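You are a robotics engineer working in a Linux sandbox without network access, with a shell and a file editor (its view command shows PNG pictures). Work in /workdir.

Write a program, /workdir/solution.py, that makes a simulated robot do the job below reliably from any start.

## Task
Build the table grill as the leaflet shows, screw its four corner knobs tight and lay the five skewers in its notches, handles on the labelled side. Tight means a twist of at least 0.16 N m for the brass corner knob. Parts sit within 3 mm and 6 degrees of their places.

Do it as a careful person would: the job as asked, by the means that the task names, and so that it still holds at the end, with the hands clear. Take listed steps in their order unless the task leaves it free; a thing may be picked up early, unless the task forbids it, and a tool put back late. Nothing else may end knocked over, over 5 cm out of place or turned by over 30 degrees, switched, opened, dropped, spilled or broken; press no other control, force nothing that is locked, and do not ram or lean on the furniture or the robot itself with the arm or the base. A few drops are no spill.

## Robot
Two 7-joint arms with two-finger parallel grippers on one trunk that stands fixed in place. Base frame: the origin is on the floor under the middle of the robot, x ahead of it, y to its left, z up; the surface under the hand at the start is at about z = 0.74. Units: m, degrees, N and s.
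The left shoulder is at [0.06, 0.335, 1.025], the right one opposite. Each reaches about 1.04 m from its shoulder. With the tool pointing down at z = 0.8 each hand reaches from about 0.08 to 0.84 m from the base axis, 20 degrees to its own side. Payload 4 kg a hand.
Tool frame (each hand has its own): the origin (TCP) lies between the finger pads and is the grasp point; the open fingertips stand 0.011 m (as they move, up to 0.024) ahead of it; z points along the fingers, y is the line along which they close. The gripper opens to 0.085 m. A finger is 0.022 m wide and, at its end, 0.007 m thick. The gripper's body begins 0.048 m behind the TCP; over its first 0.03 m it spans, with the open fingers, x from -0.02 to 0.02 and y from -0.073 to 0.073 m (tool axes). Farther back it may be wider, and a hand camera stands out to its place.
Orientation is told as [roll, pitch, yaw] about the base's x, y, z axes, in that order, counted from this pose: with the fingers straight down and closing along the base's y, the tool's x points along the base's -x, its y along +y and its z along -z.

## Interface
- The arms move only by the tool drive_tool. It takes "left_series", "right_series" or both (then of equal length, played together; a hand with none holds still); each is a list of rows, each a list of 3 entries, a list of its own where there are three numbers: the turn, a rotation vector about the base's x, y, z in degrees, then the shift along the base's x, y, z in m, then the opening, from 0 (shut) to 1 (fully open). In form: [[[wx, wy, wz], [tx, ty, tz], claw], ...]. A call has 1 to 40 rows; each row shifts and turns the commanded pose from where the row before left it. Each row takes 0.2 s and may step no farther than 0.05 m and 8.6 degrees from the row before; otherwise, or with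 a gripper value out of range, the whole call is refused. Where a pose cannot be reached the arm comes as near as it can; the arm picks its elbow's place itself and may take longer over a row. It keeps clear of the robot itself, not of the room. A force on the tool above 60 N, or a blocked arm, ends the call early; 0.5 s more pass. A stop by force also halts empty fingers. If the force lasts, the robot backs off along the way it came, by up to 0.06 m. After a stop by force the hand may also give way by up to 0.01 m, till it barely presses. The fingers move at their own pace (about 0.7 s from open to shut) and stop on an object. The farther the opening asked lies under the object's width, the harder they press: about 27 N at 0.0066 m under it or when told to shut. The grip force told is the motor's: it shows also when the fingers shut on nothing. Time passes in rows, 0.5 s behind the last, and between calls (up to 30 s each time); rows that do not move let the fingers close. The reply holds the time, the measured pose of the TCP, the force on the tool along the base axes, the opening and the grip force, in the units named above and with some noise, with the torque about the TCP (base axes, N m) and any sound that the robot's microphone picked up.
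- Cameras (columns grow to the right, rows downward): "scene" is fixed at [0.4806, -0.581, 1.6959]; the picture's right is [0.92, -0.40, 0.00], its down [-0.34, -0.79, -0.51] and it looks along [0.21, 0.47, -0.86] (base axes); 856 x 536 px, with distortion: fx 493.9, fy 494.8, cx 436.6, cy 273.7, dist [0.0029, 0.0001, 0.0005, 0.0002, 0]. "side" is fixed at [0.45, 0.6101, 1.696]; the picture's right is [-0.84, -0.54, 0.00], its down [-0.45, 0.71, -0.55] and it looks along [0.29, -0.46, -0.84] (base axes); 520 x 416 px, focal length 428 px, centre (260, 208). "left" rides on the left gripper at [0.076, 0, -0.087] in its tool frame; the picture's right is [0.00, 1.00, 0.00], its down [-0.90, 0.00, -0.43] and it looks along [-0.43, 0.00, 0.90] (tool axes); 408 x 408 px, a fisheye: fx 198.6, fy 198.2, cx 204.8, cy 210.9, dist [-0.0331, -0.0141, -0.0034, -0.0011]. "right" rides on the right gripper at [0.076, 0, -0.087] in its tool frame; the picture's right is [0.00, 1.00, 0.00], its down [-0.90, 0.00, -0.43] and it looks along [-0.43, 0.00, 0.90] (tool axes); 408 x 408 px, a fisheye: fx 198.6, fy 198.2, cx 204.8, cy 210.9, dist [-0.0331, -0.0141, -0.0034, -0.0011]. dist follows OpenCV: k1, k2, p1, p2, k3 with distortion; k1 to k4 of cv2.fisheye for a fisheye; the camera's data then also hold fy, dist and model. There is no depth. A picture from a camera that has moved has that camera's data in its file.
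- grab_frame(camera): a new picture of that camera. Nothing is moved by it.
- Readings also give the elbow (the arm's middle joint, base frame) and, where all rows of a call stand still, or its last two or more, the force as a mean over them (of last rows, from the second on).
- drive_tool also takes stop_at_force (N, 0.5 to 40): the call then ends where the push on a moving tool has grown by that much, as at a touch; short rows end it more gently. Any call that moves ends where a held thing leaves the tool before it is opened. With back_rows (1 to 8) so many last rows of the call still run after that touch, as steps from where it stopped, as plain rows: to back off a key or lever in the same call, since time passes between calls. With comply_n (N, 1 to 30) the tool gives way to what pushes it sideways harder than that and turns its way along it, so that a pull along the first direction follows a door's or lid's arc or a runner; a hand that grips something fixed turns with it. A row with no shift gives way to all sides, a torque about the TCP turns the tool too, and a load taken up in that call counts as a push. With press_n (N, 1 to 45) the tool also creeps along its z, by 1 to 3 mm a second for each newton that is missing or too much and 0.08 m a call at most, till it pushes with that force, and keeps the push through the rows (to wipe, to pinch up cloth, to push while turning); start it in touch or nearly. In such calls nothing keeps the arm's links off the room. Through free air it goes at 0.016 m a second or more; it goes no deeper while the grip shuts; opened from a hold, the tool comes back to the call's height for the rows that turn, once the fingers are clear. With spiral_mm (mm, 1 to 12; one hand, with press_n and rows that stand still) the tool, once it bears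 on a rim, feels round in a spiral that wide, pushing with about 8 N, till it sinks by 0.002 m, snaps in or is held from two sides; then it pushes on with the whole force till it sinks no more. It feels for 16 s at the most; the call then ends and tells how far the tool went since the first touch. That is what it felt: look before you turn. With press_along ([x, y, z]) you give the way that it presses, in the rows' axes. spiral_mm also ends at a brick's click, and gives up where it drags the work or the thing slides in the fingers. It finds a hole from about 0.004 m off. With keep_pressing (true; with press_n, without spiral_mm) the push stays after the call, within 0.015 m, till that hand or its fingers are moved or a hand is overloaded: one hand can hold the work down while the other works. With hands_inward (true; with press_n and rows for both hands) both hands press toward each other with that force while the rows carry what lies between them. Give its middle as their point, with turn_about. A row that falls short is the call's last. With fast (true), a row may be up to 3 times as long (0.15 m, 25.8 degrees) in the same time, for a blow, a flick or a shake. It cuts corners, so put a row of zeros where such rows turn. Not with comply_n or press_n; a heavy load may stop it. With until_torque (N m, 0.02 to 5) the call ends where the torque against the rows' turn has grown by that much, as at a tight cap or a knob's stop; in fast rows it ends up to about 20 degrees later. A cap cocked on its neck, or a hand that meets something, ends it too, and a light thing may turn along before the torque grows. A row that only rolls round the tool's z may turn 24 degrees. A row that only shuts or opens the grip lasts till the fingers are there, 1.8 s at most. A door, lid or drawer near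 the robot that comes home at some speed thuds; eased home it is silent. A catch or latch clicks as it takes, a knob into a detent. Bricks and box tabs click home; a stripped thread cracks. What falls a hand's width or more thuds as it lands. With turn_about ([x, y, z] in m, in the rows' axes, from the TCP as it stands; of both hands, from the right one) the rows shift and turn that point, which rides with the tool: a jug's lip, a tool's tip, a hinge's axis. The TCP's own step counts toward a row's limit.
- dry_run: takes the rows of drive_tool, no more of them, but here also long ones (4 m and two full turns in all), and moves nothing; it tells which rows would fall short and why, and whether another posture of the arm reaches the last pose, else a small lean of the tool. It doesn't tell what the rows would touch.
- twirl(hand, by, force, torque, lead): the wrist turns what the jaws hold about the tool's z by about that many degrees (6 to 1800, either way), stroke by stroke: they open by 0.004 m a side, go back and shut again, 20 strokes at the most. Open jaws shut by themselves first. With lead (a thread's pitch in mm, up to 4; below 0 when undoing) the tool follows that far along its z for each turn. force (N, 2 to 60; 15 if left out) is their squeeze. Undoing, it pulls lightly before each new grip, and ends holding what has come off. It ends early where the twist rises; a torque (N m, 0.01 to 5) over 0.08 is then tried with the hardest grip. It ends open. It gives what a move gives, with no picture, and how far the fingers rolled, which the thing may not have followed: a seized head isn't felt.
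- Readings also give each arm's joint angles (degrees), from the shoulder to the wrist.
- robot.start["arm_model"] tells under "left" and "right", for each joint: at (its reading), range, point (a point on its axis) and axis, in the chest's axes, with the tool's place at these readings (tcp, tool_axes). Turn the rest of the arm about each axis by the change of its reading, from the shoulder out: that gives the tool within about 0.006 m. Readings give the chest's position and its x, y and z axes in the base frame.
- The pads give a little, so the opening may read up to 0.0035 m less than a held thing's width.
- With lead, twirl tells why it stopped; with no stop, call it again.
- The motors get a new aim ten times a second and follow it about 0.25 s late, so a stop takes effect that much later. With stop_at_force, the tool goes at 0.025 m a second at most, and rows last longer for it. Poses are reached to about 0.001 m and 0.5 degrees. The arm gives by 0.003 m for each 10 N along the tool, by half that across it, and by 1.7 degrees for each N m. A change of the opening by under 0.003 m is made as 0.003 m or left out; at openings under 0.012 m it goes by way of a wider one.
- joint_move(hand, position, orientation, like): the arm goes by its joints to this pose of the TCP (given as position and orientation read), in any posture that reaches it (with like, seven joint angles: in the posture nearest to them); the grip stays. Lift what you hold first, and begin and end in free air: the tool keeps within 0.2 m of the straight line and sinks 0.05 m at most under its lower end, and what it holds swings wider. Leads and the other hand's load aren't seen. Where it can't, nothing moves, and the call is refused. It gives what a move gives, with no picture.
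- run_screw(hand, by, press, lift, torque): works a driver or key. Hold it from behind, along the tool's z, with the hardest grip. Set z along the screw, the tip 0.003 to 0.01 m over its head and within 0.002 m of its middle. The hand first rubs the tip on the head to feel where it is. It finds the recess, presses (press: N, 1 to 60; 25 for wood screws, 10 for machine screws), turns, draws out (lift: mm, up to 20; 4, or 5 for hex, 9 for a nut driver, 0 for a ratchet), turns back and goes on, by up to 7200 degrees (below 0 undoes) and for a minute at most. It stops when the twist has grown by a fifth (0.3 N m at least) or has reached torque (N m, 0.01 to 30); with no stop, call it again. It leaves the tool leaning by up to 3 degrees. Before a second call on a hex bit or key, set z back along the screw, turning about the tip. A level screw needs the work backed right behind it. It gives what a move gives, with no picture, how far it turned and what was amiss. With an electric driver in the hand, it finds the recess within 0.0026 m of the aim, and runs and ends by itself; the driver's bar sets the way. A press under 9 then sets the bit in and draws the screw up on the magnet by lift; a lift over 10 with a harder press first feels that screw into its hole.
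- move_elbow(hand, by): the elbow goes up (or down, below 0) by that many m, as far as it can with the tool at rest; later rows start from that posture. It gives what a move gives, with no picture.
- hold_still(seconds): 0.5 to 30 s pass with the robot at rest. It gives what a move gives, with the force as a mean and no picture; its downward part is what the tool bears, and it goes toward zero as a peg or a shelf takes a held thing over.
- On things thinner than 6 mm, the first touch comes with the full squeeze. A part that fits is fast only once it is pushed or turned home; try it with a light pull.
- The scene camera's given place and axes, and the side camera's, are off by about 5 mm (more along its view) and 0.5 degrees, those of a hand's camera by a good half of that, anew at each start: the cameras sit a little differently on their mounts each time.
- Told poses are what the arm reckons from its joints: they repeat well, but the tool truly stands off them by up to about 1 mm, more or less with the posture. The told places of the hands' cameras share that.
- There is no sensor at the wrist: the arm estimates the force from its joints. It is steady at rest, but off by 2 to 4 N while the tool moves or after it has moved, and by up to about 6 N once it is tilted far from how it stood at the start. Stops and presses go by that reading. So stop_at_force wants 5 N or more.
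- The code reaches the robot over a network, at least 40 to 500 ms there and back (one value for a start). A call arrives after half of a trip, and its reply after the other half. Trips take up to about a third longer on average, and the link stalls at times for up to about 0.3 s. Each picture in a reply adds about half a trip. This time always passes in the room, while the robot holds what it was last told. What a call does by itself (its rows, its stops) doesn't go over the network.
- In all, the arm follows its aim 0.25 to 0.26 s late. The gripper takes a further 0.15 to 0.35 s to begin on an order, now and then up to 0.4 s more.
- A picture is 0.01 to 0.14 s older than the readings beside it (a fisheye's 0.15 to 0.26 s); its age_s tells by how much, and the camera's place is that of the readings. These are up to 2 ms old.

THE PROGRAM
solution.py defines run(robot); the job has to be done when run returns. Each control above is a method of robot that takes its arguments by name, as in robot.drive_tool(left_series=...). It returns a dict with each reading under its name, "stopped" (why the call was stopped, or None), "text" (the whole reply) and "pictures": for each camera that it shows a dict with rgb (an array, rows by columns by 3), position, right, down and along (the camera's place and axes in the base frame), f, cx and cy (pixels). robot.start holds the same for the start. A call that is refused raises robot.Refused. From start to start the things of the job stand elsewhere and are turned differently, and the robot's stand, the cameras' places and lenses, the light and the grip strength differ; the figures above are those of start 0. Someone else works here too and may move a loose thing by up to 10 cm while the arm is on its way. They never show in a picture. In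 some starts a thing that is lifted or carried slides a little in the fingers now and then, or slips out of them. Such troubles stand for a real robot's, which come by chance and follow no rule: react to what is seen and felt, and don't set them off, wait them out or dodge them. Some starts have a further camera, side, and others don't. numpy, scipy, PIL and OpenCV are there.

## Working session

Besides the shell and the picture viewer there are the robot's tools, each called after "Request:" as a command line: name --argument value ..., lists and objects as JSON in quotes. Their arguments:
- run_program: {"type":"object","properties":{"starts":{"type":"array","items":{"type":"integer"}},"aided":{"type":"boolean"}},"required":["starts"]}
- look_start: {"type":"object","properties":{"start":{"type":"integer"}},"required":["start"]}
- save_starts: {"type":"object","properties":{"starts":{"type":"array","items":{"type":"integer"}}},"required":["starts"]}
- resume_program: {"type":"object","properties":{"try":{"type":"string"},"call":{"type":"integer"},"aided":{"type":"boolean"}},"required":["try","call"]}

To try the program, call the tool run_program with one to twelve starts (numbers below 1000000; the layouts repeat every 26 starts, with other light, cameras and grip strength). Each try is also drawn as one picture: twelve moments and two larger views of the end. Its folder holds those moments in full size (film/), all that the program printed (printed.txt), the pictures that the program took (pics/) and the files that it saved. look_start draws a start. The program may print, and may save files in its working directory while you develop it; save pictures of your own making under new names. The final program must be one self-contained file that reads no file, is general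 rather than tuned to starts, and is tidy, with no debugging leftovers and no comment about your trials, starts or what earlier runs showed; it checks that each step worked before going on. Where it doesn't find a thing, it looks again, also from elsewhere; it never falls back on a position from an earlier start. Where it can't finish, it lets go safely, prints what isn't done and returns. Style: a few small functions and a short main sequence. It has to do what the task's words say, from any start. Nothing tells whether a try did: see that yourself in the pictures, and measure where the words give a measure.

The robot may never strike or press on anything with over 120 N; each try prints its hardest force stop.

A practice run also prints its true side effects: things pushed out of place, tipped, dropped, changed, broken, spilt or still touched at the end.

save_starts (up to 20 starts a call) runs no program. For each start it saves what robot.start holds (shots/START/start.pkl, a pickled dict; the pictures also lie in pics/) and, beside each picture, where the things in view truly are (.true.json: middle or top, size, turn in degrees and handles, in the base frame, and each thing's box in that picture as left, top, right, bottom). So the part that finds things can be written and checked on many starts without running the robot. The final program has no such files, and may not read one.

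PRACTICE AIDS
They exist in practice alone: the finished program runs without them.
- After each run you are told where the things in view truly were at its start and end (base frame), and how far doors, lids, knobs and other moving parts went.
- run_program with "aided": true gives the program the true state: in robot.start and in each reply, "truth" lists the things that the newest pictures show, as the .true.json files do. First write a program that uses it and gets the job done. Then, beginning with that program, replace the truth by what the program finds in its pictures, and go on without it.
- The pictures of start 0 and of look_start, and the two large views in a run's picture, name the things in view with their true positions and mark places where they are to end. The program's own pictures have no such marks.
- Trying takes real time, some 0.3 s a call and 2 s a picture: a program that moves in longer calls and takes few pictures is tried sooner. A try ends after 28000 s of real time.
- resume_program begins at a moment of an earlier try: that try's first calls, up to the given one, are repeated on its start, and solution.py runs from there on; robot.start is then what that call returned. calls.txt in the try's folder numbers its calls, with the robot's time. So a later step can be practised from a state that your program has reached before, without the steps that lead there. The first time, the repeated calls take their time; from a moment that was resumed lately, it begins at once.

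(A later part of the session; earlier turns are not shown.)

View /workdir/tmp/v.png

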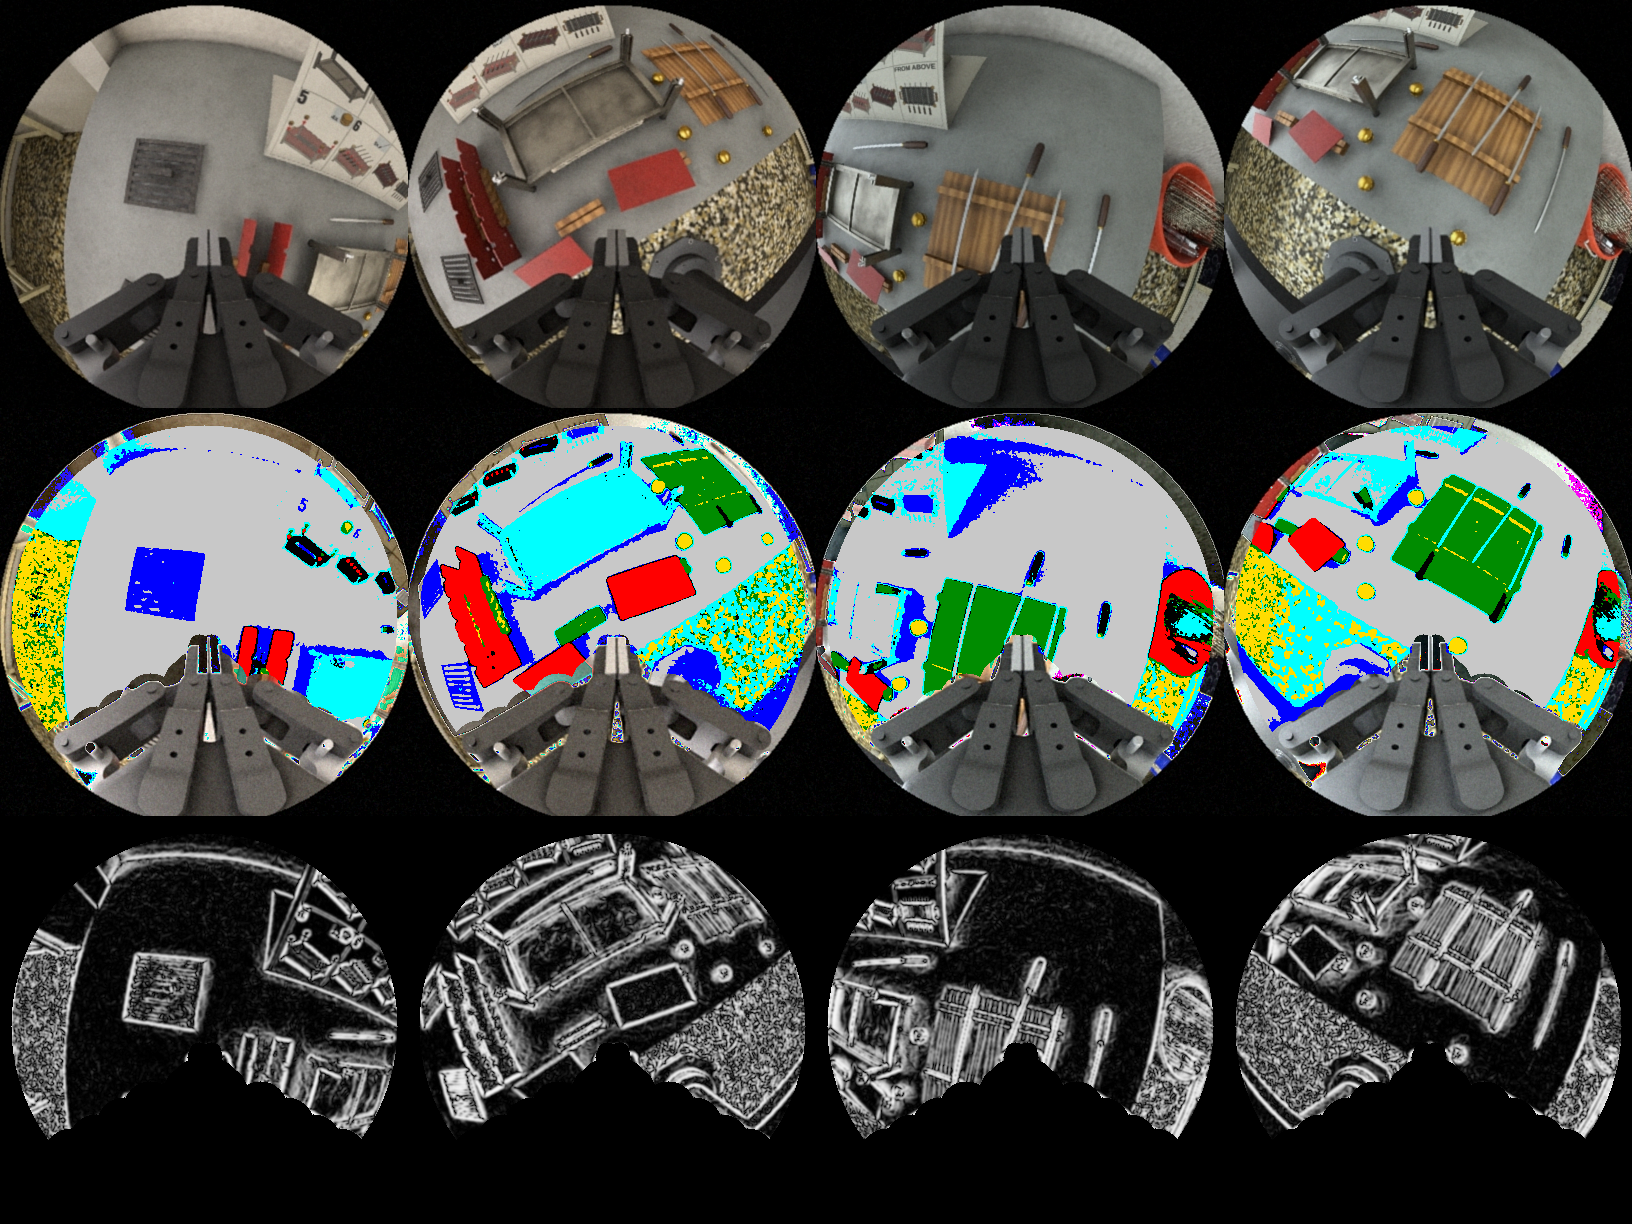

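```bash
cd /workdir; ls; ls src dev tmp | head -100; wc -l src/*
```

```text
dev
pics
runs
shots
solution.py
src
start0
tmp
dev:
base.py
data.py
e1.py
e10.py
e11.py
e2.py
e3.py
e4.py
e5.py
e6.py
e7.py
e8.py
e9.py
hand.py
motion.py
offline.py
vw.py
vw2.py
x.py

src:
a_geometry.py
b_parts.py
c_vision.py

tmp:
a.py
c.py
cal.py
cal2.py
col.py
h.py
j.py
leaf.png
leaf.py
m.py
ov0.png
ov12.png
ov18.png
ov24.png
ov6.png
t.py
v.png
v1.py
v2.png
wb.py
  164 src/a_geometry.py
  222 src/b_parts.py
  217 src/c_vision.py
  603 total
```

```bash
cd /workdir; cat src/a_geometry.py src/b_parts.py
```

```text
"""Builds the table grill: grates, long walls, end walls, corner knobs, skewers.

The hand cameras find every part by fitting its model to their pictures. A planner picks the hand and the grasp,
with a regrasp on the table or a hand-over where one grasp won't do. Every step is checked and redone if need be.
Lengths are in metres and angles in degrees, except in the part drawings, which are in millimetres.
"""
import itertools

import cv2
import numpy as np
from scipy.ndimage import map_coordinates
from scipy.spatial.transform import Rotation

cv2.setNumThreads(1)
X, Y, Z = np.eye(3)
MM = 0.001
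TABLE = 0.74
PLUS_MINUS = (1, -1)


class Trouble(Exception):
    """A step did not work out; the job goes on from a fresh look."""


# ---------------------------------------------------------------- geometry

def vec(*values):
    return np.array(values, float)


def norm(v):
    return np.sqrt(dot(v, v))


def dot(a, b):
    return np.einsum("...i,...i", a, b)


def unit(v):
    return v / (norm(v)[..., None] + 1e-12)


def sin(degrees):
    return np.sin(np.radians(degrees))


def cos(degrees):
    return np.cos(np.radians(degrees))


def angle(a, b):
    return np.degrees(np.arctan2(norm(np.cross(a, b)), dot(a, b)))


def turn(axis, degrees=1.0):
    spin = np.asarray(axis, float) * np.radians(degrees)[..., None]
    return Rotation.from_rotvec(spin.reshape(-1, 3)).as_matrix().reshape(spin.shape + (3,))


def rotvec(R):
    return Rotation.from_matrix(R).as_rotvec(degrees=True)


def grid(*axes):
    return np.array(list(itertools.product(*axes)), float)


class Pose:
    """A rigid frame with origin p and rotation R, or an array of such frames."""

    def __init__(self, p=(0, 0, 0), R=np.eye(3)):
        p, R = np.asarray(p, float), np.asarray(R, float)
        shape = np.broadcast_shapes(p.shape[:-1], R.shape[:-2])
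        self.p, self.R = np.broadcast_to(p, shape + (3,)), np.broadcast_to(R, shape + (3, 3))
        self.x, self.y, self.z = np.moveaxis(self.R, -1, 0)

    @staticmethod
    def join(poses):
        return Pose(np.vstack([a.p.reshape(-1, 3) for a in poses]), np.vstack([a.R.reshape(-1, 3, 3) for a in poses]))

    def __len__(self):
        return len(self.p)

    def __getitem__(self, index):
        return Pose(self.p[index], self.R[index])

    def __matmul__(self, other):
        if isinstance(other, Pose):
            return Pose(self.p + (self.R @ other.p[..., None])[..., 0], self.R @ other.R)
        other = np.asarray(other)
        return other @ np.swapaxes(self.R, -1, -2) + (self.p if other.ndim == 1 else self.p[..., None, :])

    def __add__(self, shift):
        return Pose(self.p + shift, self.R)

    def inv(self):
        back = np.swapaxes(self.R, -1, -2)
        return Pose(-(back @ self.p[..., None])[..., 0], back)

    def back(self, distance):
        return self + self.z * -np.asarray(distance)[..., None]

    def nudged(self, twist):
        """Shifted and turned along its own axes by a vector of three millimetres and three degrees."""
        return self @ Pose(twist[..., :3] * MM, turn(twist[..., 3:]))

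    def twist_to(self, other):
        step = self.inv() @ other
        return np.concatenate([step.p / MM, rotvec(step.R)], axis=-1)


def spun(axis, degrees, about=(0, 0, 0)):
    return Pose(about) @ Pose(R=turn(axis, degrees)) @ Pose(-np.asarray(about))


class Solids:
    """Boxes, given by their frames and half sizes, and rounded off by a radius; a ball is a box of no size."""

    def __init__(self, frames, half, radius=0.0):
        self.frames, self.half, self.radius = frames, half, np.broadcast_to(radius, len(half))

    @staticmethod
    def drawn(ranges):
        """From rows of x, y and z ranges in millimetres."""
        ranges = np.array(ranges, float) * MM
        return Solids(Pose(ranges.mean(2)), np.ptp(ranges, axis=2) / 2)

    @staticmethod
    def of_balls(balls):
        return Solids(Pose(balls[:, :3]), 0 * balls[:, :3], balls[:, 3])

    @staticmethod
    def join(groups):
        return Solids(Pose.join([g.frames for g in groups]), np.vstack([g.half for g in groups]),
                      np.concatenate([g.radius for g in groups]))

    def __getitem__(self, index):
        return Solids(self.frames[index], self.half[index], self.radius[index])

    def at(self, pose):
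        return Solids(pose @ self.frames, self.half, self.radius)

    def local(self, points):
        return (np.reshape(points, (1, -1, 3)) - self.frames.p[:, None]) @ self.frames.R

    def distances(self, points):
        excess = np.abs(self.local(points)) - self.half[:, None]
        return norm(np.maximum(excess, 0)) + np.minimum(excess.max(-1), 0) - self.radius[:, None]

    def clearance(self, poses, balls):
        """The least gap to these balls for each of an array of poses that carry them."""
        gaps = []
        for centres in poses @ balls[:, :3]:
            near = self[self.distances(centres.mean(0))[:, 0] < norm(centres - centres.mean(0)).max() + 0.08]
            gaps.append((near.distances(centres) - balls[:, 3]).min(initial=0.05))
        return np.array(gaps)

    def hide(self, points, eye):
        """Which points are out of sight from the eye."""
        start = self.local(points)
        way = self.local(eye) - start + 1e-12
        reach = (self.half + 0.8 * self.radius[:, None] - 1e-5)[:, None] / np.abs(way)
        enter, leave = (-start / way - reach).max(-1), (-start / way + reach).min(-1)
        return ((leave > np.maximum(enter, 0)) & (enter < 1)).any(0)


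# ---------------------------------------------------------------- what things look like

# Red minus green, green minus blue and brightness, with the table as white: the mean and the spread of each.
COLOURS = {
    "table": ((0.00, -0.01, 0.95), (0.025, 0.025, 0.17)),
    "steel": ((0.05, 0.07, 0.80), (0.025, 0.025, 0.30)),
    "iron": ((0.02, -0.01, 0.48), (0.030, 0.030, 0.17)),
    "red": ((0.58, 0.03, 0.50), (0.110, 0.045, 0.30)),
    "wood": ((0.22, 0.20, 0.80), (0.050, 0.050, 0.25)),
    "handle": ((0.18, 0.06, 0.50), (0.050, 0.040, 0.14)),
    "brass": ((0.16, 0.42, 0.90), (0.090, 0.085, 0.40)),
}
LAYER = {name: i for i, name in enumerate([*COLOURS, "dark", "along", "askew"])}


def span(half, middle=0.0):
    return middle - half, middle + half


def box_patches(ranges, colour, step):
    """Rows of place, normal times area and colour layer that cover the faces of a box."""
    ranges, rows = np.array(ranges, float), []
    sizes = np.ptp(ranges, axis=1)
    ticks = [np.linspace(lo + 1, hi - 1, int(np.ceil((hi - lo) / step))) for lo, hi in ranges]
    for axis, side in itertools.product(range(3), (0, 1)):
        points = grid(*[ranges[i, side:side + 1] if i == axis else ticks[i] for i in range(3)])
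        area = sizes.prod() / sizes[axis] / len(points) * (2 * side - 1) * np.eye(3)[axis]
        rows += [(*point, *area, LAYER[colour]) for point in points]
    return rows


def turned_patches(profile, colour, frame=Pose(), count=12, weight=1.0):
    """The same for a profile of (radius, height) corners that is turned about a frame's z."""
    rows = []
    for (r0, z0), (r1, z1) in zip(profile, profile[1:]):
        rings = int(np.ceil(np.hypot(r1 - r0, z1 - z0) / 5))
        for i in range(rings):
            r, z = vec(r0, z0) + (i + 0.5) / rings * vec(r1 - r0, z1 - z0)
            area = vec(z1 - z0, 0, r0 - r1) * 2 * np.pi * r / rings / count * weight
            for R in turn(Z, (np.arange(count) + 0.4 * len(rows) / count) * 360 / count):
                rows.append((*(frame @ (R @ vec(r, 0, z))), *(frame.R @ R @ area), LAYER[colour]))
    return rows


def strokes(start, end, step):
    """Rows of place and direction times length along a line that shows in pictures."""
    start, end = vec(*start), vec(*end)
    count = int(np.ceil(norm(end - start) / step))
    return [(*(start + (i + 0.5) / count * (end - start)), *(end - start) / count) for i in range(count)]


def sharp_edges(solids, step):
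    """Points on the outer edges of touching boxes, each with the normals of its two faces."""
    rows = []
    for middle, half in zip(solids.frames.p, solids.half):
        for axis, s, t in itertools.product(np.eye(3), PLUS_MINUS, PLUS_MINUS):
            a, b = s * np.roll(axis, 1), t * np.roll(axis, 2)
            for along in np.linspace(-1, 1, int(2 * half @ axis / step) + 2)[1:-1]:
                rows.append((middle + half * (along * axis + a + b), a, b))
    points, a, b = np.moveaxis(np.array(rows), 1, 0)
    filled = sum(solids.distances(points + 1e-4 * (s * a + t * b)).min(0) < 0 for s, t in grid(PLUS_MINUS, PLUS_MINUS))
    return np.array(rows)[filled % 2 == 1]


def pan_drawing():
    boxes = [(span(61.25), span(120), (19.5, 21)), (span(61.25), span(2), (19.5, 40))]
    for s in PLUS_MINUS:
        boxes += [(span(3.25, 64.5 * s), span(133), (19.5, 40)), (span(67.75), span(6.5, 126.5 * s), (19.5, 40)),
                  (span(3.5, 57.8 * s), span(120), (19.5, 33.5))]
    for sx, sy in grid(PLUS_MINUS, PLUS_MINUS):
        boxes.append((span(4.45, 65 * sx), span(4.45, 130 * sy), (0, 110.5)))
        for lip in (-3, 3):
            boxes.append((span(1.45, 65 * sx + lip), span(3.2, 122.4 * sy), (40, 110.5)))
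            boxes.append((span(3.2, 57.4 * sx), span(1.45, 130 * sy + lip), (40, 110.5)))
    return boxes


class Kind:
    """What is known of one sort of part. Its origin is the middle of its underside, z is up."""
    name = ""
    boxes = ()
    edge_boxes = ()          # boxes whose edges give the precise pose
    channel = vec(1, 1, 1) / 3
    outline_only = False
    patches = ()
    lines = ()
    line_width = 0.0         # what a millimetre of line is worth in square millimetres of colour
    colour = ""              # the colour to look for, and where it lies on the part
    spot = (0, 0, 0)
    spot_size = 20
    heights = (0,)
    tilts = (0,)             # turns about x in which the part may lie
    yaws = range(0, 360, 15)
    spread = (8, 8, 8, 8, 8, 8)
    twins = Pose(R=[np.eye(3)])     # poses that look much alike
    same = Pose(R=[np.eye(3)])      # poses that are just as good

    def __init__(self):
        self.solids = Solids.drawn(self.boxes)
        self.edges = sharp_edges(Solids.drawn(self.edge_boxes), 0.004) if self.edge_boxes else None
        patches, lines = np.array(self.patches), np.reshape(self.lines, (-1, 6))
        self.points, self.areas, self.layers = patches[:, :3] * MM, patches[:, 3:6], patches[:, 6].astype(int)
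        self.line_points, self.line_steps = lines[:, :3] * MM, lines[:, 3:]
        self.spot = vec(*self.spot) * MM
        self.corners = np.vstack([c + h * grid(*[PLUS_MINUS] * 3) for c, h in zip(self.solids.frames.p, self.solids.half)])
        self.middle = (self.corners.min(0) + self.corners.max(0)) / 2


class Pan(Kind):
    name = "pan"
    edge_boxes = pan_drawing()
    boxes = edge_boxes + [(span(3, 65 * s), span(3, 130 * t), (110, 122)) for s, t in grid(PLUS_MINUS, PLUS_MINUS)]
    patches = box_patches((span(68), span(133), (20, 38)), "steel", 20)
    lines = [row for x in (-67.7, -61.2, 61.2, 67.7) for row in strokes((x, -120, 40), (x, 120, 40), 20)] + [
        row for y in (-133, -120, 0, 120, 133) for row in strokes((-55, y, 40), (55, y, 40), 20)]
    line_width = 15
    colour, spot, spot_size, heights = "steel", (0, 0, 30), 110, (30,)
    yaws = range(-90, 90, 10)
    spread = (12, 12, 0, 0, 0, 5)


class Grate(Kind):
    name = "grate"
    fin = (span(19.5), span(6), (6, 28))
    boxes = [fin, (span(60), span(57.5), (0, 6))]
    edge_boxes = [fin] + [(span(4.25, 55.75 * s), span(57.5), (0, 6)) for s in PLUS_MINUS] + [
        (span(52), span(3.8, 13.42 * i), (0, 6)) for i in range(-4, 5)]
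    patches = box_patches(boxes[1], "iron", 12)
    lines = [row for y in np.arange(-57.5, 58, 11.5) for row in strokes((-50, y, 6), (50, y, 6), 20)] + [
        row for x in (-60, 60) for row in strokes((x, -57, 6), (x, 57, 6), 12)]
    line_width = 12
    colour, spot, spot_size, heights = "iron", (0, 0, 6), 90, (6, 40)
    yaws = range(0, 180, 10)
    spread = (8, 8, 5, 5, 5, 5)
    twins = spun(Z, (0, 90))
    same = spun(Z, (0, 180))


class Wall(Kind):
    channel = vec(1, -1, 0)
    outline_only = True
    colour, spot, spot_size, heights = "red", (0, 0, 35), 40, (5, 20, 40, 75)
    twins = spun((X, X, Y, Z), (0, 180, 180, 180), (0, 0, 0.035))
    spread = (10, 10, 10, 12, 6, 6)


class LongWall(Wall):
    name = "long wall"
    boxes = [(span(124.5), span(1), (0, 70))]
    edge_boxes = [(span(124.5), span(1), (0, 64))] + [(span(16, x), span(1), (64, 70)) for x in (-66, -22, 22, 66)] + [
        (span(15.25, 109.25 * s), span(1), (64, 70)) for s in PLUS_MINUS]
    notches = [(x, s, 66, 0, -300 * s, 0, LAYER["red"]) for x, s in grid(range(-88, 89, 44), PLUS_MINUS)]
    patches = box_patches(boxes[0], "red", 14)
    tilts, yaws = range(-90, 91, 30), range(0, 180, 10)
    same = spun(Z, (0, 180))


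class EndWall(Wall):
    """Its handle is on the side of -y."""
    name = "end wall"
    edge_boxes = [(span(59.5), span(1), (0, 70))]
    boxes = edge_boxes + [(span(31), span(6, -22), span(6, 48))] + [(span(1.5, 30 * s), (-22, -1), span(2, 48)) for s in PLUS_MINUS]
    patches = box_patches(boxes[0], "red", 10)
    tilts, yaws = range(-90, 91, 22), range(0, 180, 10)


class Knob(Kind):
    name = "knob"
    boxes = [(span(12), span(12), (0, 23.5))]
    patches = turned_patches([(4, 0), (11, 0), (12, 8), (12, 21), (6, 23), (0, 23.5)], "brass", count=14)
    colour, spot, spot_size, heights = "brass", (0, 0, 12), 16, (12, 32, 55, 85, 122)
    tilts, yaws = (0, 90, 180), range(0, 360, 30)
    spread = (4, 4, 4, 5, 5, 0)
    same = spun(Z, range(0, 360, 15))


class Skewer(Kind):
    """Its origin is on its axis, and x points to its tip."""
    name = "skewer"
    boxes = [((-121.5, -64), span(6.5), span(6.5)), ((-64, 121.5), span(3), span(1))]
    axis = spun(Y, 90)
    patches = turned_patches([(0, -121.5), (5, -121.5), (6.5, -117), (6.5, -71), (5, -67.5)], "handle", axis, 8)
    patches += turned_patches([(4, -67), (4, -64.5)], "brass", axis, 8)
    lines = [row for y in (-2.7, 2.7) for row in strokes((-60, y, 0), (110, y, 0), 8)]
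    line_width = 3
    colour, spot, spot_size, heights = "handle", (-95, 0, 0), 14, (7, 20, 50, 100)
    yaws = range(0, 360, 3)
    spread = (5, 2, 3, 0, 1.5, 1.5)
    same = spun(X, (0, 180))


PAN, GRATE, LONG_WALL, END_WALL, KNOB, SKEWER = Pan(), Grate(), LongWall(), EndWall(), Knob(), Skewer()


# ---------------------------------------------------------------- the hand

MOUNT = Pose((0.0763, 0, -0.0866), np.array([[0, 1, 0], [-0.9028, 0, -0.43], [-0.43, 0, 0.9028]]).T)
OPEN = 0.085


def tip_reach(gap):
    """How far the fingertips stand ahead of the TCP at this opening."""
    return np.sqrt(0.0575 ** 2 - (gap / 2 - 0.0055) ** 2) - 0.033


def hand_balls(gap):
    """Rows of x, y, z and radius in the tool frame that fill the fingers, the wrist and the camera."""
    g, tip = gap / 2, tip_reach(gap)
    bend = np.arctan2(tip + 0.033, g - 0.0055) - 0.992
    knee = vec(0.0306 + 0.0317 * np.cos(bend), -0.0835 + 0.0317 * np.sin(bend))
    heel, joint, root = vec(g + 0.0257, tip - 0.051), vec(g + 0.0077, tip - 0.0445), vec(0.0132, -0.0775)
    finger = [(x, g + 0.004, tip - z, 0.004) for x in (-0.0075, 0, 0.0075) for z in (0.004, 0.010, 0.017)]
    finger += [(x, g + 0.007, tip - 0.028, 0.007) for x in (-0.005, 0.005)]
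    finger += [(x, *(heel + t * (knee - heel)), 0.009) for x in (-0.006, 0.006) for t in (0, 0.33, 0.67, 1)]
    finger += [(x, *(joint + t * (root - joint)), 0.008) for x in (-0.012, 0, 0.012) for t in (0, 0.25, 0.5, 0.75)]
    finger += [(0, 0.035, -0.088, 0.018)]
    wrist = [(0, 0, -0.103, 0.038), (0, 0, -0.125, 0.04)] + [(0, 0, -z, 0.048) for z in np.arange(0.16, 0.33, 0.03)]
    camera = [(0.05, 0, -0.115, 0.016), (0.08, 0, -0.097, 0.022), (-0.045, 0, -0.11, 0.02)]
    camera += [(0.06, y, -0.16, 0.028) for y in (-0.025, 0, 0.025)]
    return np.array(finger + [(x, -y, z, r) for x, y, z, r in finger] + wrist + camera)
```

```bash
cd /workdir; cat src/c_vision.py dev/offline.py dev/data.py
```

```text
# ---------------------------------------------------------------- seeing

class View:
    """A picture of a hand's fisheye, with the layers of evidence that models are fitted to."""

    def __init__(self, picture, arm, others):
        self.rgb, self.arm = picture["rgb"], arm
        self.told = Pose(picture["position"], np.transpose([picture["right"], picture["down"], picture["along"]]))
        self.focal, self.centre = vec(picture["f"], picture["fy"]), vec(picture["cx"], picture["cy"])
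        self.lens = [*picture["dist"][::-1], 1]
        self.size, self.correction, self.cache = len(self.rgb), Pose(), None
        self.open = np.zeros(self.rgb.shape[:2], np.uint8)
        cv2.circle(self.open, self.centre.astype(int).tolist(), int(0.975 * picture["f"]), 1, -1)
        own = hand_balls(arm.gap)
        own = own[(own[:, 0] < 0.04) & (own[:, 2] > -0.11)]
        self.blank(self.open, self.told @ MOUNT.inv() @ own[:, :3], own[:, 3] * 1.3 + 0.001)
        self.blank(self.open, others[:, :3], others[:, 3] * 1.2)

    @property
    def camera(self):
        return self.correction @ self.told @ self.arm.eye

    def pixels(self, q):
        """Where points that are given in the camera's frame show."""
        r = np.sqrt(q[..., 0] ** 2 + q[..., 1] ** 2) + 1e-9
        theta = np.minimum(np.arctan2(r, q[..., 2]), 1.5)
        return q[..., :2] * (theta * np.polyval(self.lens, theta * theta) / r)[..., None] * self.focal + self.centre

    def project(self, points):
        return self.pixels(self.camera.inv() @ points)

    def index(self, pixels):
        whole = np.clip(pixels + 0.5, 0, self.size - 1).astype(int)
        return whole[..., 1] * self.size + whole[..., 0]

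    def sees(self, points):
        return self.open.take(self.index(self.project(points))) > 0

    def blank(self, layer, centres, radii):
        q = self.camera.inv() @ centres
        for pixel, radius, depth in zip(self.pixels(q), self.focal[0] * radii / norm(q), unit(q)[:, 2]):
            if depth > 0.1:
                cv2.circle(layer, pixel.round().astype(int).tolist(), int(radius + 1), 0, -1)

    @property
    def layers(self):
        """For each colour how well the pixels have it, then how dark they are and which way their edges run."""
        if self.cache is None:
            rgb = cv2.GaussianBlur(self.rgb / self.arm.white, None, 0.6).astype(np.float32)
            scale = rgb.max(2) + 0.05
            features = np.dstack([(rgb[..., 0] - rgb[..., 1]) / scale, (rgb[..., 1] - rgb[..., 2]) / scale, rgb.mean(2)])
            odds = np.array([(1 + (((features - mean) / spread) ** 2).sum(2) / 8) ** -5 for mean, spread in COLOURS.values()])
            slopes = cv2.Sobel(np.log(rgb + 0.1), -1, 1, 0) + 1j * cv2.Sobel(np.log(rgb + 0.1), -1, 0, 1)
            edge = (slopes ** 2).mean(2) / ((np.abs(slopes) ** 2).mean(2) + 0.08)
            stack = [*(1.7 * odds / odds.sum(0) - 0.7), np.clip(2 - 4 * features[..., 2], -1, 1)]
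            stack += [cv2.GaussianBlur(-part, None, 1.0) for part in (edge.real, edge.imag)]
            self.cache = (np.array(stack) * self.open * 127).astype(np.int8)
        return self.cache

    def unexplained(self, parts):
        """The layers without the colour that these parts account for."""
        layers = self.layers.copy()
        for part in parts:
            kind = part.kind
            self.blank(layers[LAYER[kind.colour]], part.pose @ kind.points, 0.7 * MM * np.sqrt(norm(kind.areas)) + MM)
        return layers

    def agreement(self, kind, poses, layers):
        """For each pose, how many square millimetres of the picture speak for it, and the most that could."""
        poses = self.camera.inv() @ poses
        q = poses @ kind.points
        at = self.index(self.pixels(q))
        facing = np.maximum(-dot(unit(q), kind.areas @ np.swapaxes(poses.R, -1, -2)), 0)
        score = dot(facing, layers.take(at + kind.layers * self.size ** 2) / 127)
        full = dot(facing, self.open.take(at))
        if kind.line_width:
            pixels = self.pixels(poses @ kind.line_points)
            way = unit(self.pixels(poses @ (kind.line_points + 1e-4 * kind.line_steps)) - pixels)
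            at, length = self.index(pixels), kind.line_width * norm(kind.line_steps)
            runs = (layers[LAYER["along"]].take(at) * (way[..., 0] ** 2 - way[..., 1] ** 2)
                    + layers[LAYER["askew"]].take(at) * 2 * way[..., 0] * way[..., 1])
            score, full = score + runs @ length / 127, full + 0.6 * self.open.take(at) @ length
        return score, full

    def edge_pull(self, kind, pose, solids, reach):
        """The normal equations of the twist that brings a model's edges onto edges within reach, in pixels."""
        points, a, b = np.moveaxis(kind.edges, 1, 0)
        eye = pose.inv() @ self.camera.p
        keep = self.sees(pose @ points)
        if kind.outline_only:
            keep &= dot(eye - points, a) * dot(eye - points, b) < 0
        keep[keep] = ~solids.hide(pose @ points[keep], self.camera.p)
        points, way = points[keep], np.cross(a, b)[keep]
        pixels = self.project(pose @ points)
        along = unit(self.project(pose @ (points + 1e-4 * way)) - pixels)
        across = along[:, ::-1] * (1, -1)
        steps = np.arange(-reach - 1, reach + 1.01, 0.25)
        lines = pixels[:, None] + steps[:, None] * across[:, None]
        image = (self.rgb / self.arm.white) @ kind.channel
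        profile = sum(map_coordinates(image, (lines + k * along[:, None]).T[::-1], order=1).T for k in (-1, 0, 1)) / 3
        slope, steps = np.abs(profile[:, 6:] - profile[:, :-6]), steps[4:-4]
        before, peak, after = slope[:, :-2], slope[:, 1:-1], slope[:, 2:]
        merit = (peak > after) * (peak >= before) * np.sqrt(peak) * np.exp(-1.4 * (steps / reach) ** 2)
        best = np.arange(len(merit)), merit.argmax(1)
        offset = steps[best[1]] + np.clip(0.125 * ((before - after) / (before + after - 2 * peak - 1e-9))[best], -0.2, 0.2)
        weight = np.minimum(peak[best] / 0.12, 1) ** 2 * (merit[best] > 0) / (1 + (3 * offset / reach) ** 2)
        per_mm = np.stack([dot(self.project(pose @ (points + 1e-5 * e)) - pixels, across) * 100 for e in np.eye(3)], 1)
        rows = np.hstack([per_mm, np.cross(points, per_mm) * np.radians(1) / MM])
        return rows.T * weight @ rows, rows.T @ (weight * offset), weight.sum(), len(weight)


WOBBLE = vec(0.4, 0.4, 0.4, 0.08, 0.08, 0.08)
LOOSE = vec(5, 5, 5, 3, 3, 3)
REACHES = (4, 3, 3, 2, 2, 1.5, 1.5)


def sway(view, pose):
    """The matrix that turns a small twist of the camera into the twist that a thing seems to make."""
    swayed = pose.inv() @ view.camera.nudged(0.01 * np.eye(6)) @ view.camera.inv() @ pose
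    return -Pose().twist_to(swayed).T * 100


def view_pull(view, kind, pose, solids, reach, wobble):
    """A view's edge pull, weakened by what the arm's own reckoning may be off by."""
    H, b, found, count = view.edge_pull(kind, pose, Solids.join([solids, Solids.drawn(kind.edge_boxes).at(pose)]), reach)
    A = sway(view, pose) * wobble
    soften = np.linalg.inv(np.eye(6) + H @ A @ A.T)
    return soften @ H, soften @ b, found, count


def fit_edges(kind, pose, views, solids, spread=LOOSE, wobble=WOBBLE):
    """The pose near the given one at which the edges match, and the share of the edges that were found."""
    start, stiffness = pose, np.diag(spread ** -2.0)
    for reach in REACHES:
        H, b, found, count = map(sum, zip(*[view_pull(view, kind, pose, solids, reach, wobble) for view in views]))
        pose = pose.nudged(np.linalg.solve(H + stiffness, b + stiffness @ pose.twist_to(start)))
    return pose, found / max(count, 30)


def calibrate(pose, views, arms, solids):
    """Finds the pan's pose together with how each camera sits on its mount."""
    stiffness = np.diag(np.concatenate([vec(9, 9, 3, 0.05, 0.05, 3)] + [vec(3, 3, 3, 0.3, 0.3, 0.3)] * len(arms)) ** -2)
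    for reach in (5, 4, *REACHES):
        level = Pose(pose.p * (1, 1, 0) + TABLE * Z, turn(Z, rotvec(pose.R)[2]))
        H = stiffness.copy()
        b = stiffness @ np.concatenate([pose.twist_to(level)] + [arm.eye.twist_to(Pose()) for arm in arms])
        for view in views:
            pull, push, _, _ = view_pull(view, PAN, pose, solids, reach, WOBBLE * max(1, reach - 1))
            A = np.hstack([np.eye(6)] + [sway(view, pose) * (arm is view.arm) for arm in arms])
            H, b = H + A.T @ pull @ A, b + A.T @ push
        twists = np.linalg.solve(H, b).reshape(-1, 6)
        pose = pose.nudged(twists[0])
        for arm, twist in zip(arms, twists[1:]):
            arm.eye = arm.eye.nudged(twist)
    return pose


def table_colour(views):
    points = grid(np.arange(0.55, 1, 0.02), np.arange(-0.5, 0.5, 0.02), [TABLE])
    rgb = np.vstack([v.rgb.reshape(-1, 3)[v.index(v.project(points[v.sees(points)]))] for v in views]) + 1.0
    tint = np.log(rgb / rgb.mean(1, keepdims=True))
    return np.median(rgb[norm(tint - np.median(tint, axis=0)) < 0.06], axis=0)


class Evidence:
    """Some views in which one kind of part is looked for, leaving out what other parts account for."""

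    def __init__(self, kind, views, others):
        self.kind = kind
        self.layers = {view: view.unexplained([p for p in others if p.kind.colour == kind.colour]) for view in views}
        self.views = views

    def focus(self, point, count=5):
        near = sorted(self.layers, key=lambda v: norm(v.camera.p - point) + 1 - v.sees(point + 0.02 * np.eye(3)).mean())
        self.views = near[:count]

    def agreement(self, poses):
        score, full = map(sum, zip(*[view.agreement(self.kind, poses, self.layers[view]) for view in self.views]))
        sunk = np.maximum(TABLE - 0.002 - (poses @ self.kind.corners)[..., 2].min(-1), 0)
        return score - 30 * sunk * full, full

    def blobs(self, places, count):
        """The points of a level grid, at the kind's heights, where most views show its colour."""
        kind, step = self.kind, norm(places[0, 1] - places[0, 0])
        points = np.array([places + Z * height * MM for height in kind.heights])
        votes = voters = 0
        for view, layers in self.layers.items():
            at, weight = view.index(view.project(points)), (0.35 / norm(points - view.camera.p)) ** 3
            votes, voters = votes + weight * layers[LAYER[kind.colour]].take(at), voters + weight * view.open.take(at)
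        share = np.array([cv2.GaussianBlur(level, None, kind.spot_size * MM / step / 3) for level in votes / (voters + 1) / 127])
        found = []
        while len(found) < count and share.max() > -0.25:
            found.append(points.reshape(-1, 3)[share.argmax()])
            share[norm((points - found[-1])[..., :2]) < 0.02 + kind.spot_size * MM / 2] = -1
        return found

    def climb(self, starts, scale=1.0, rounds=16):
        """A random search from the best of some starts; gives the best pose and the share of evidence for it."""
        random, about = np.random.default_rng(0), Pose(self.kind.spot)
        poses, scores = starts, self.agreement(starts)[0]
        for i in range(rounds):
            best = poses[np.argsort(-scores)[:max(1, 8 - i)]] @ about
            twists = random.normal(size=(len(best), 160 // len(best), 6)) * self.kind.spread * scale * 0.85 ** i
            twists *= (random.random(twists.shape) < 0.6) * (np.arange(twists.shape[1]) > 0)[:, None]
            trials = best[:, None].nudged(twists) @ about.inv()
            scores = self.agreement(trials)[0]
            poses, scores = trials[np.arange(len(best)), scores.argmax(1)], scores.max(1)
        return poses[0]

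    def search(self, blob):
        kind = self.kind
        self.focus(blob)
        turns = Pose(R=[turn(Z, yaw) @ turn(X, tilt) for yaw in kind.yaws for tilt in kind.tilts])
        shifts = [0 * X] if kind.spot_size < 30 else grid((-0.02, 0, 0.02), (-0.02, 0, 0.02), [0])
        return self.climb(Pose.join([turns @ Pose(-kind.spot) + blob + shift for shift in shifts]))
import sys,time,types; sys.path.insert(0,'/workdir/dev'); import vw
for f in ('a_geometry','b_parts','c_vision'): exec(open(f'/workdir/src/{f}.py').read())
exec(open('/workdir/dev/data.py').read())
KINDS={k.name:k for k in (PAN,GRATE,LONG_WALL,END_WALL,KNOB,SKEWER)}
class FakeArm:
    def __init__(s,name): s.name=name; s.eye=Pose(); s.gap=0.0; s.white=None
def views_of(run):
    arms={n:FakeArm(n) for n in ('left','right')}; V=[]
    for tag,c,pic,st in shots(run):
        if c in arms:
            arms[c].gap=st[c+'_finger_gap']; v=View(pic,arms[c],np.zeros((0,4))); v.tag=tag; v.truth=st.get('truth'); V.append(v)
    for a in arms.values():
        if any(v.arm is a for v in V): a.white=table_colour([v for v in V if v.arm is a])
    return list(arms.values()),V
def places(x0,x1,y0,y1,step=0.004): 
    xs,ys=np.arange(x0,x1,step),np.arange(y0,y1,step); return grid(xs,ys,[TABLE]).reshape(len(xs),len(ys),3)
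NOTHING=Solids(Pose(np.zeros((1,3))),np.zeros((1,3)))
def draw(view,things,scale=2):
    im=cv2.resize(np.ascontiguousarray(view.rgb[:,:,::-1]),None,fx=scale,fy=scale,interpolation=cv2.INTER_CUBIC)
    for k,p in things:
        P=k.edges[:,0] if k.edges is not None else np.vstack([k.points[np.abs(dot(unit(k.areas),unit(p.inv()@view.camera.p-k.points)))<0.3],k.line_points])
        for u in view.project(p@P): cv2.circle(im,tuple(((u+0.5)*scale-0.5).round().astype(int).tolist()),0,(0,255,0),-1)
    return im
import pickle,glob,json
def shots(run):
    return [pickle.load(open(f,'rb')) for f in sorted(glob.glob(f'/workdir/runs/{run}/shot_*.pkl'))]
def true_pose(t):
    c,yaw,tilt,n=np.array(t['centre']),t['yaw'],t['tilt'],t['name']
    if 'pan' in n: return 'pan',Pose(c-0.061*Z,turn(Z,yaw+90))
    if 'grate' in n: return 'grate',Pose(c-0.014*Z,turn(Z,yaw+90))
    if 'notched' in n: return 'long wall',Pose(c-0.035*Z,turn(Z,yaw))
    if 'end wall' in n:
        R=turn(Z,yaw)@turn(X,tilt) if not 30<tilt<42 else turn(Z,yaw+180)@turn(X,180-tilt)
        return 'end wall',Pose(c-R@vec(0,-0.014,0.035),R)
    if 'knob' in n: return 'knob',Pose(c-0.01175*Z)
    if 'skewer' in n: return 'skewer',Pose(c,turn(Z,yaw+90)@turn(Y,1.7 if c[2]<0.75 else 0))
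def truth_of(start):
    seen={}
    for c in ('scene','side','left','right'):
        try: d=json.load(open(f'/workdir/shots/{start%26}/pics/000_{c}.true.json'))
        except FileNotFoundError: continue
        for t in d['things']: seen[(t['name'],tuple(t['centre']))]=t
    out=[true_pose(t) for t in seen.values()]
    if start%26==8: out.append(('pan',Pose((0.705,0.035,0.74))))
    return out
np.set_printoptions(precision=2,suppress=True,linewidth=200)
```

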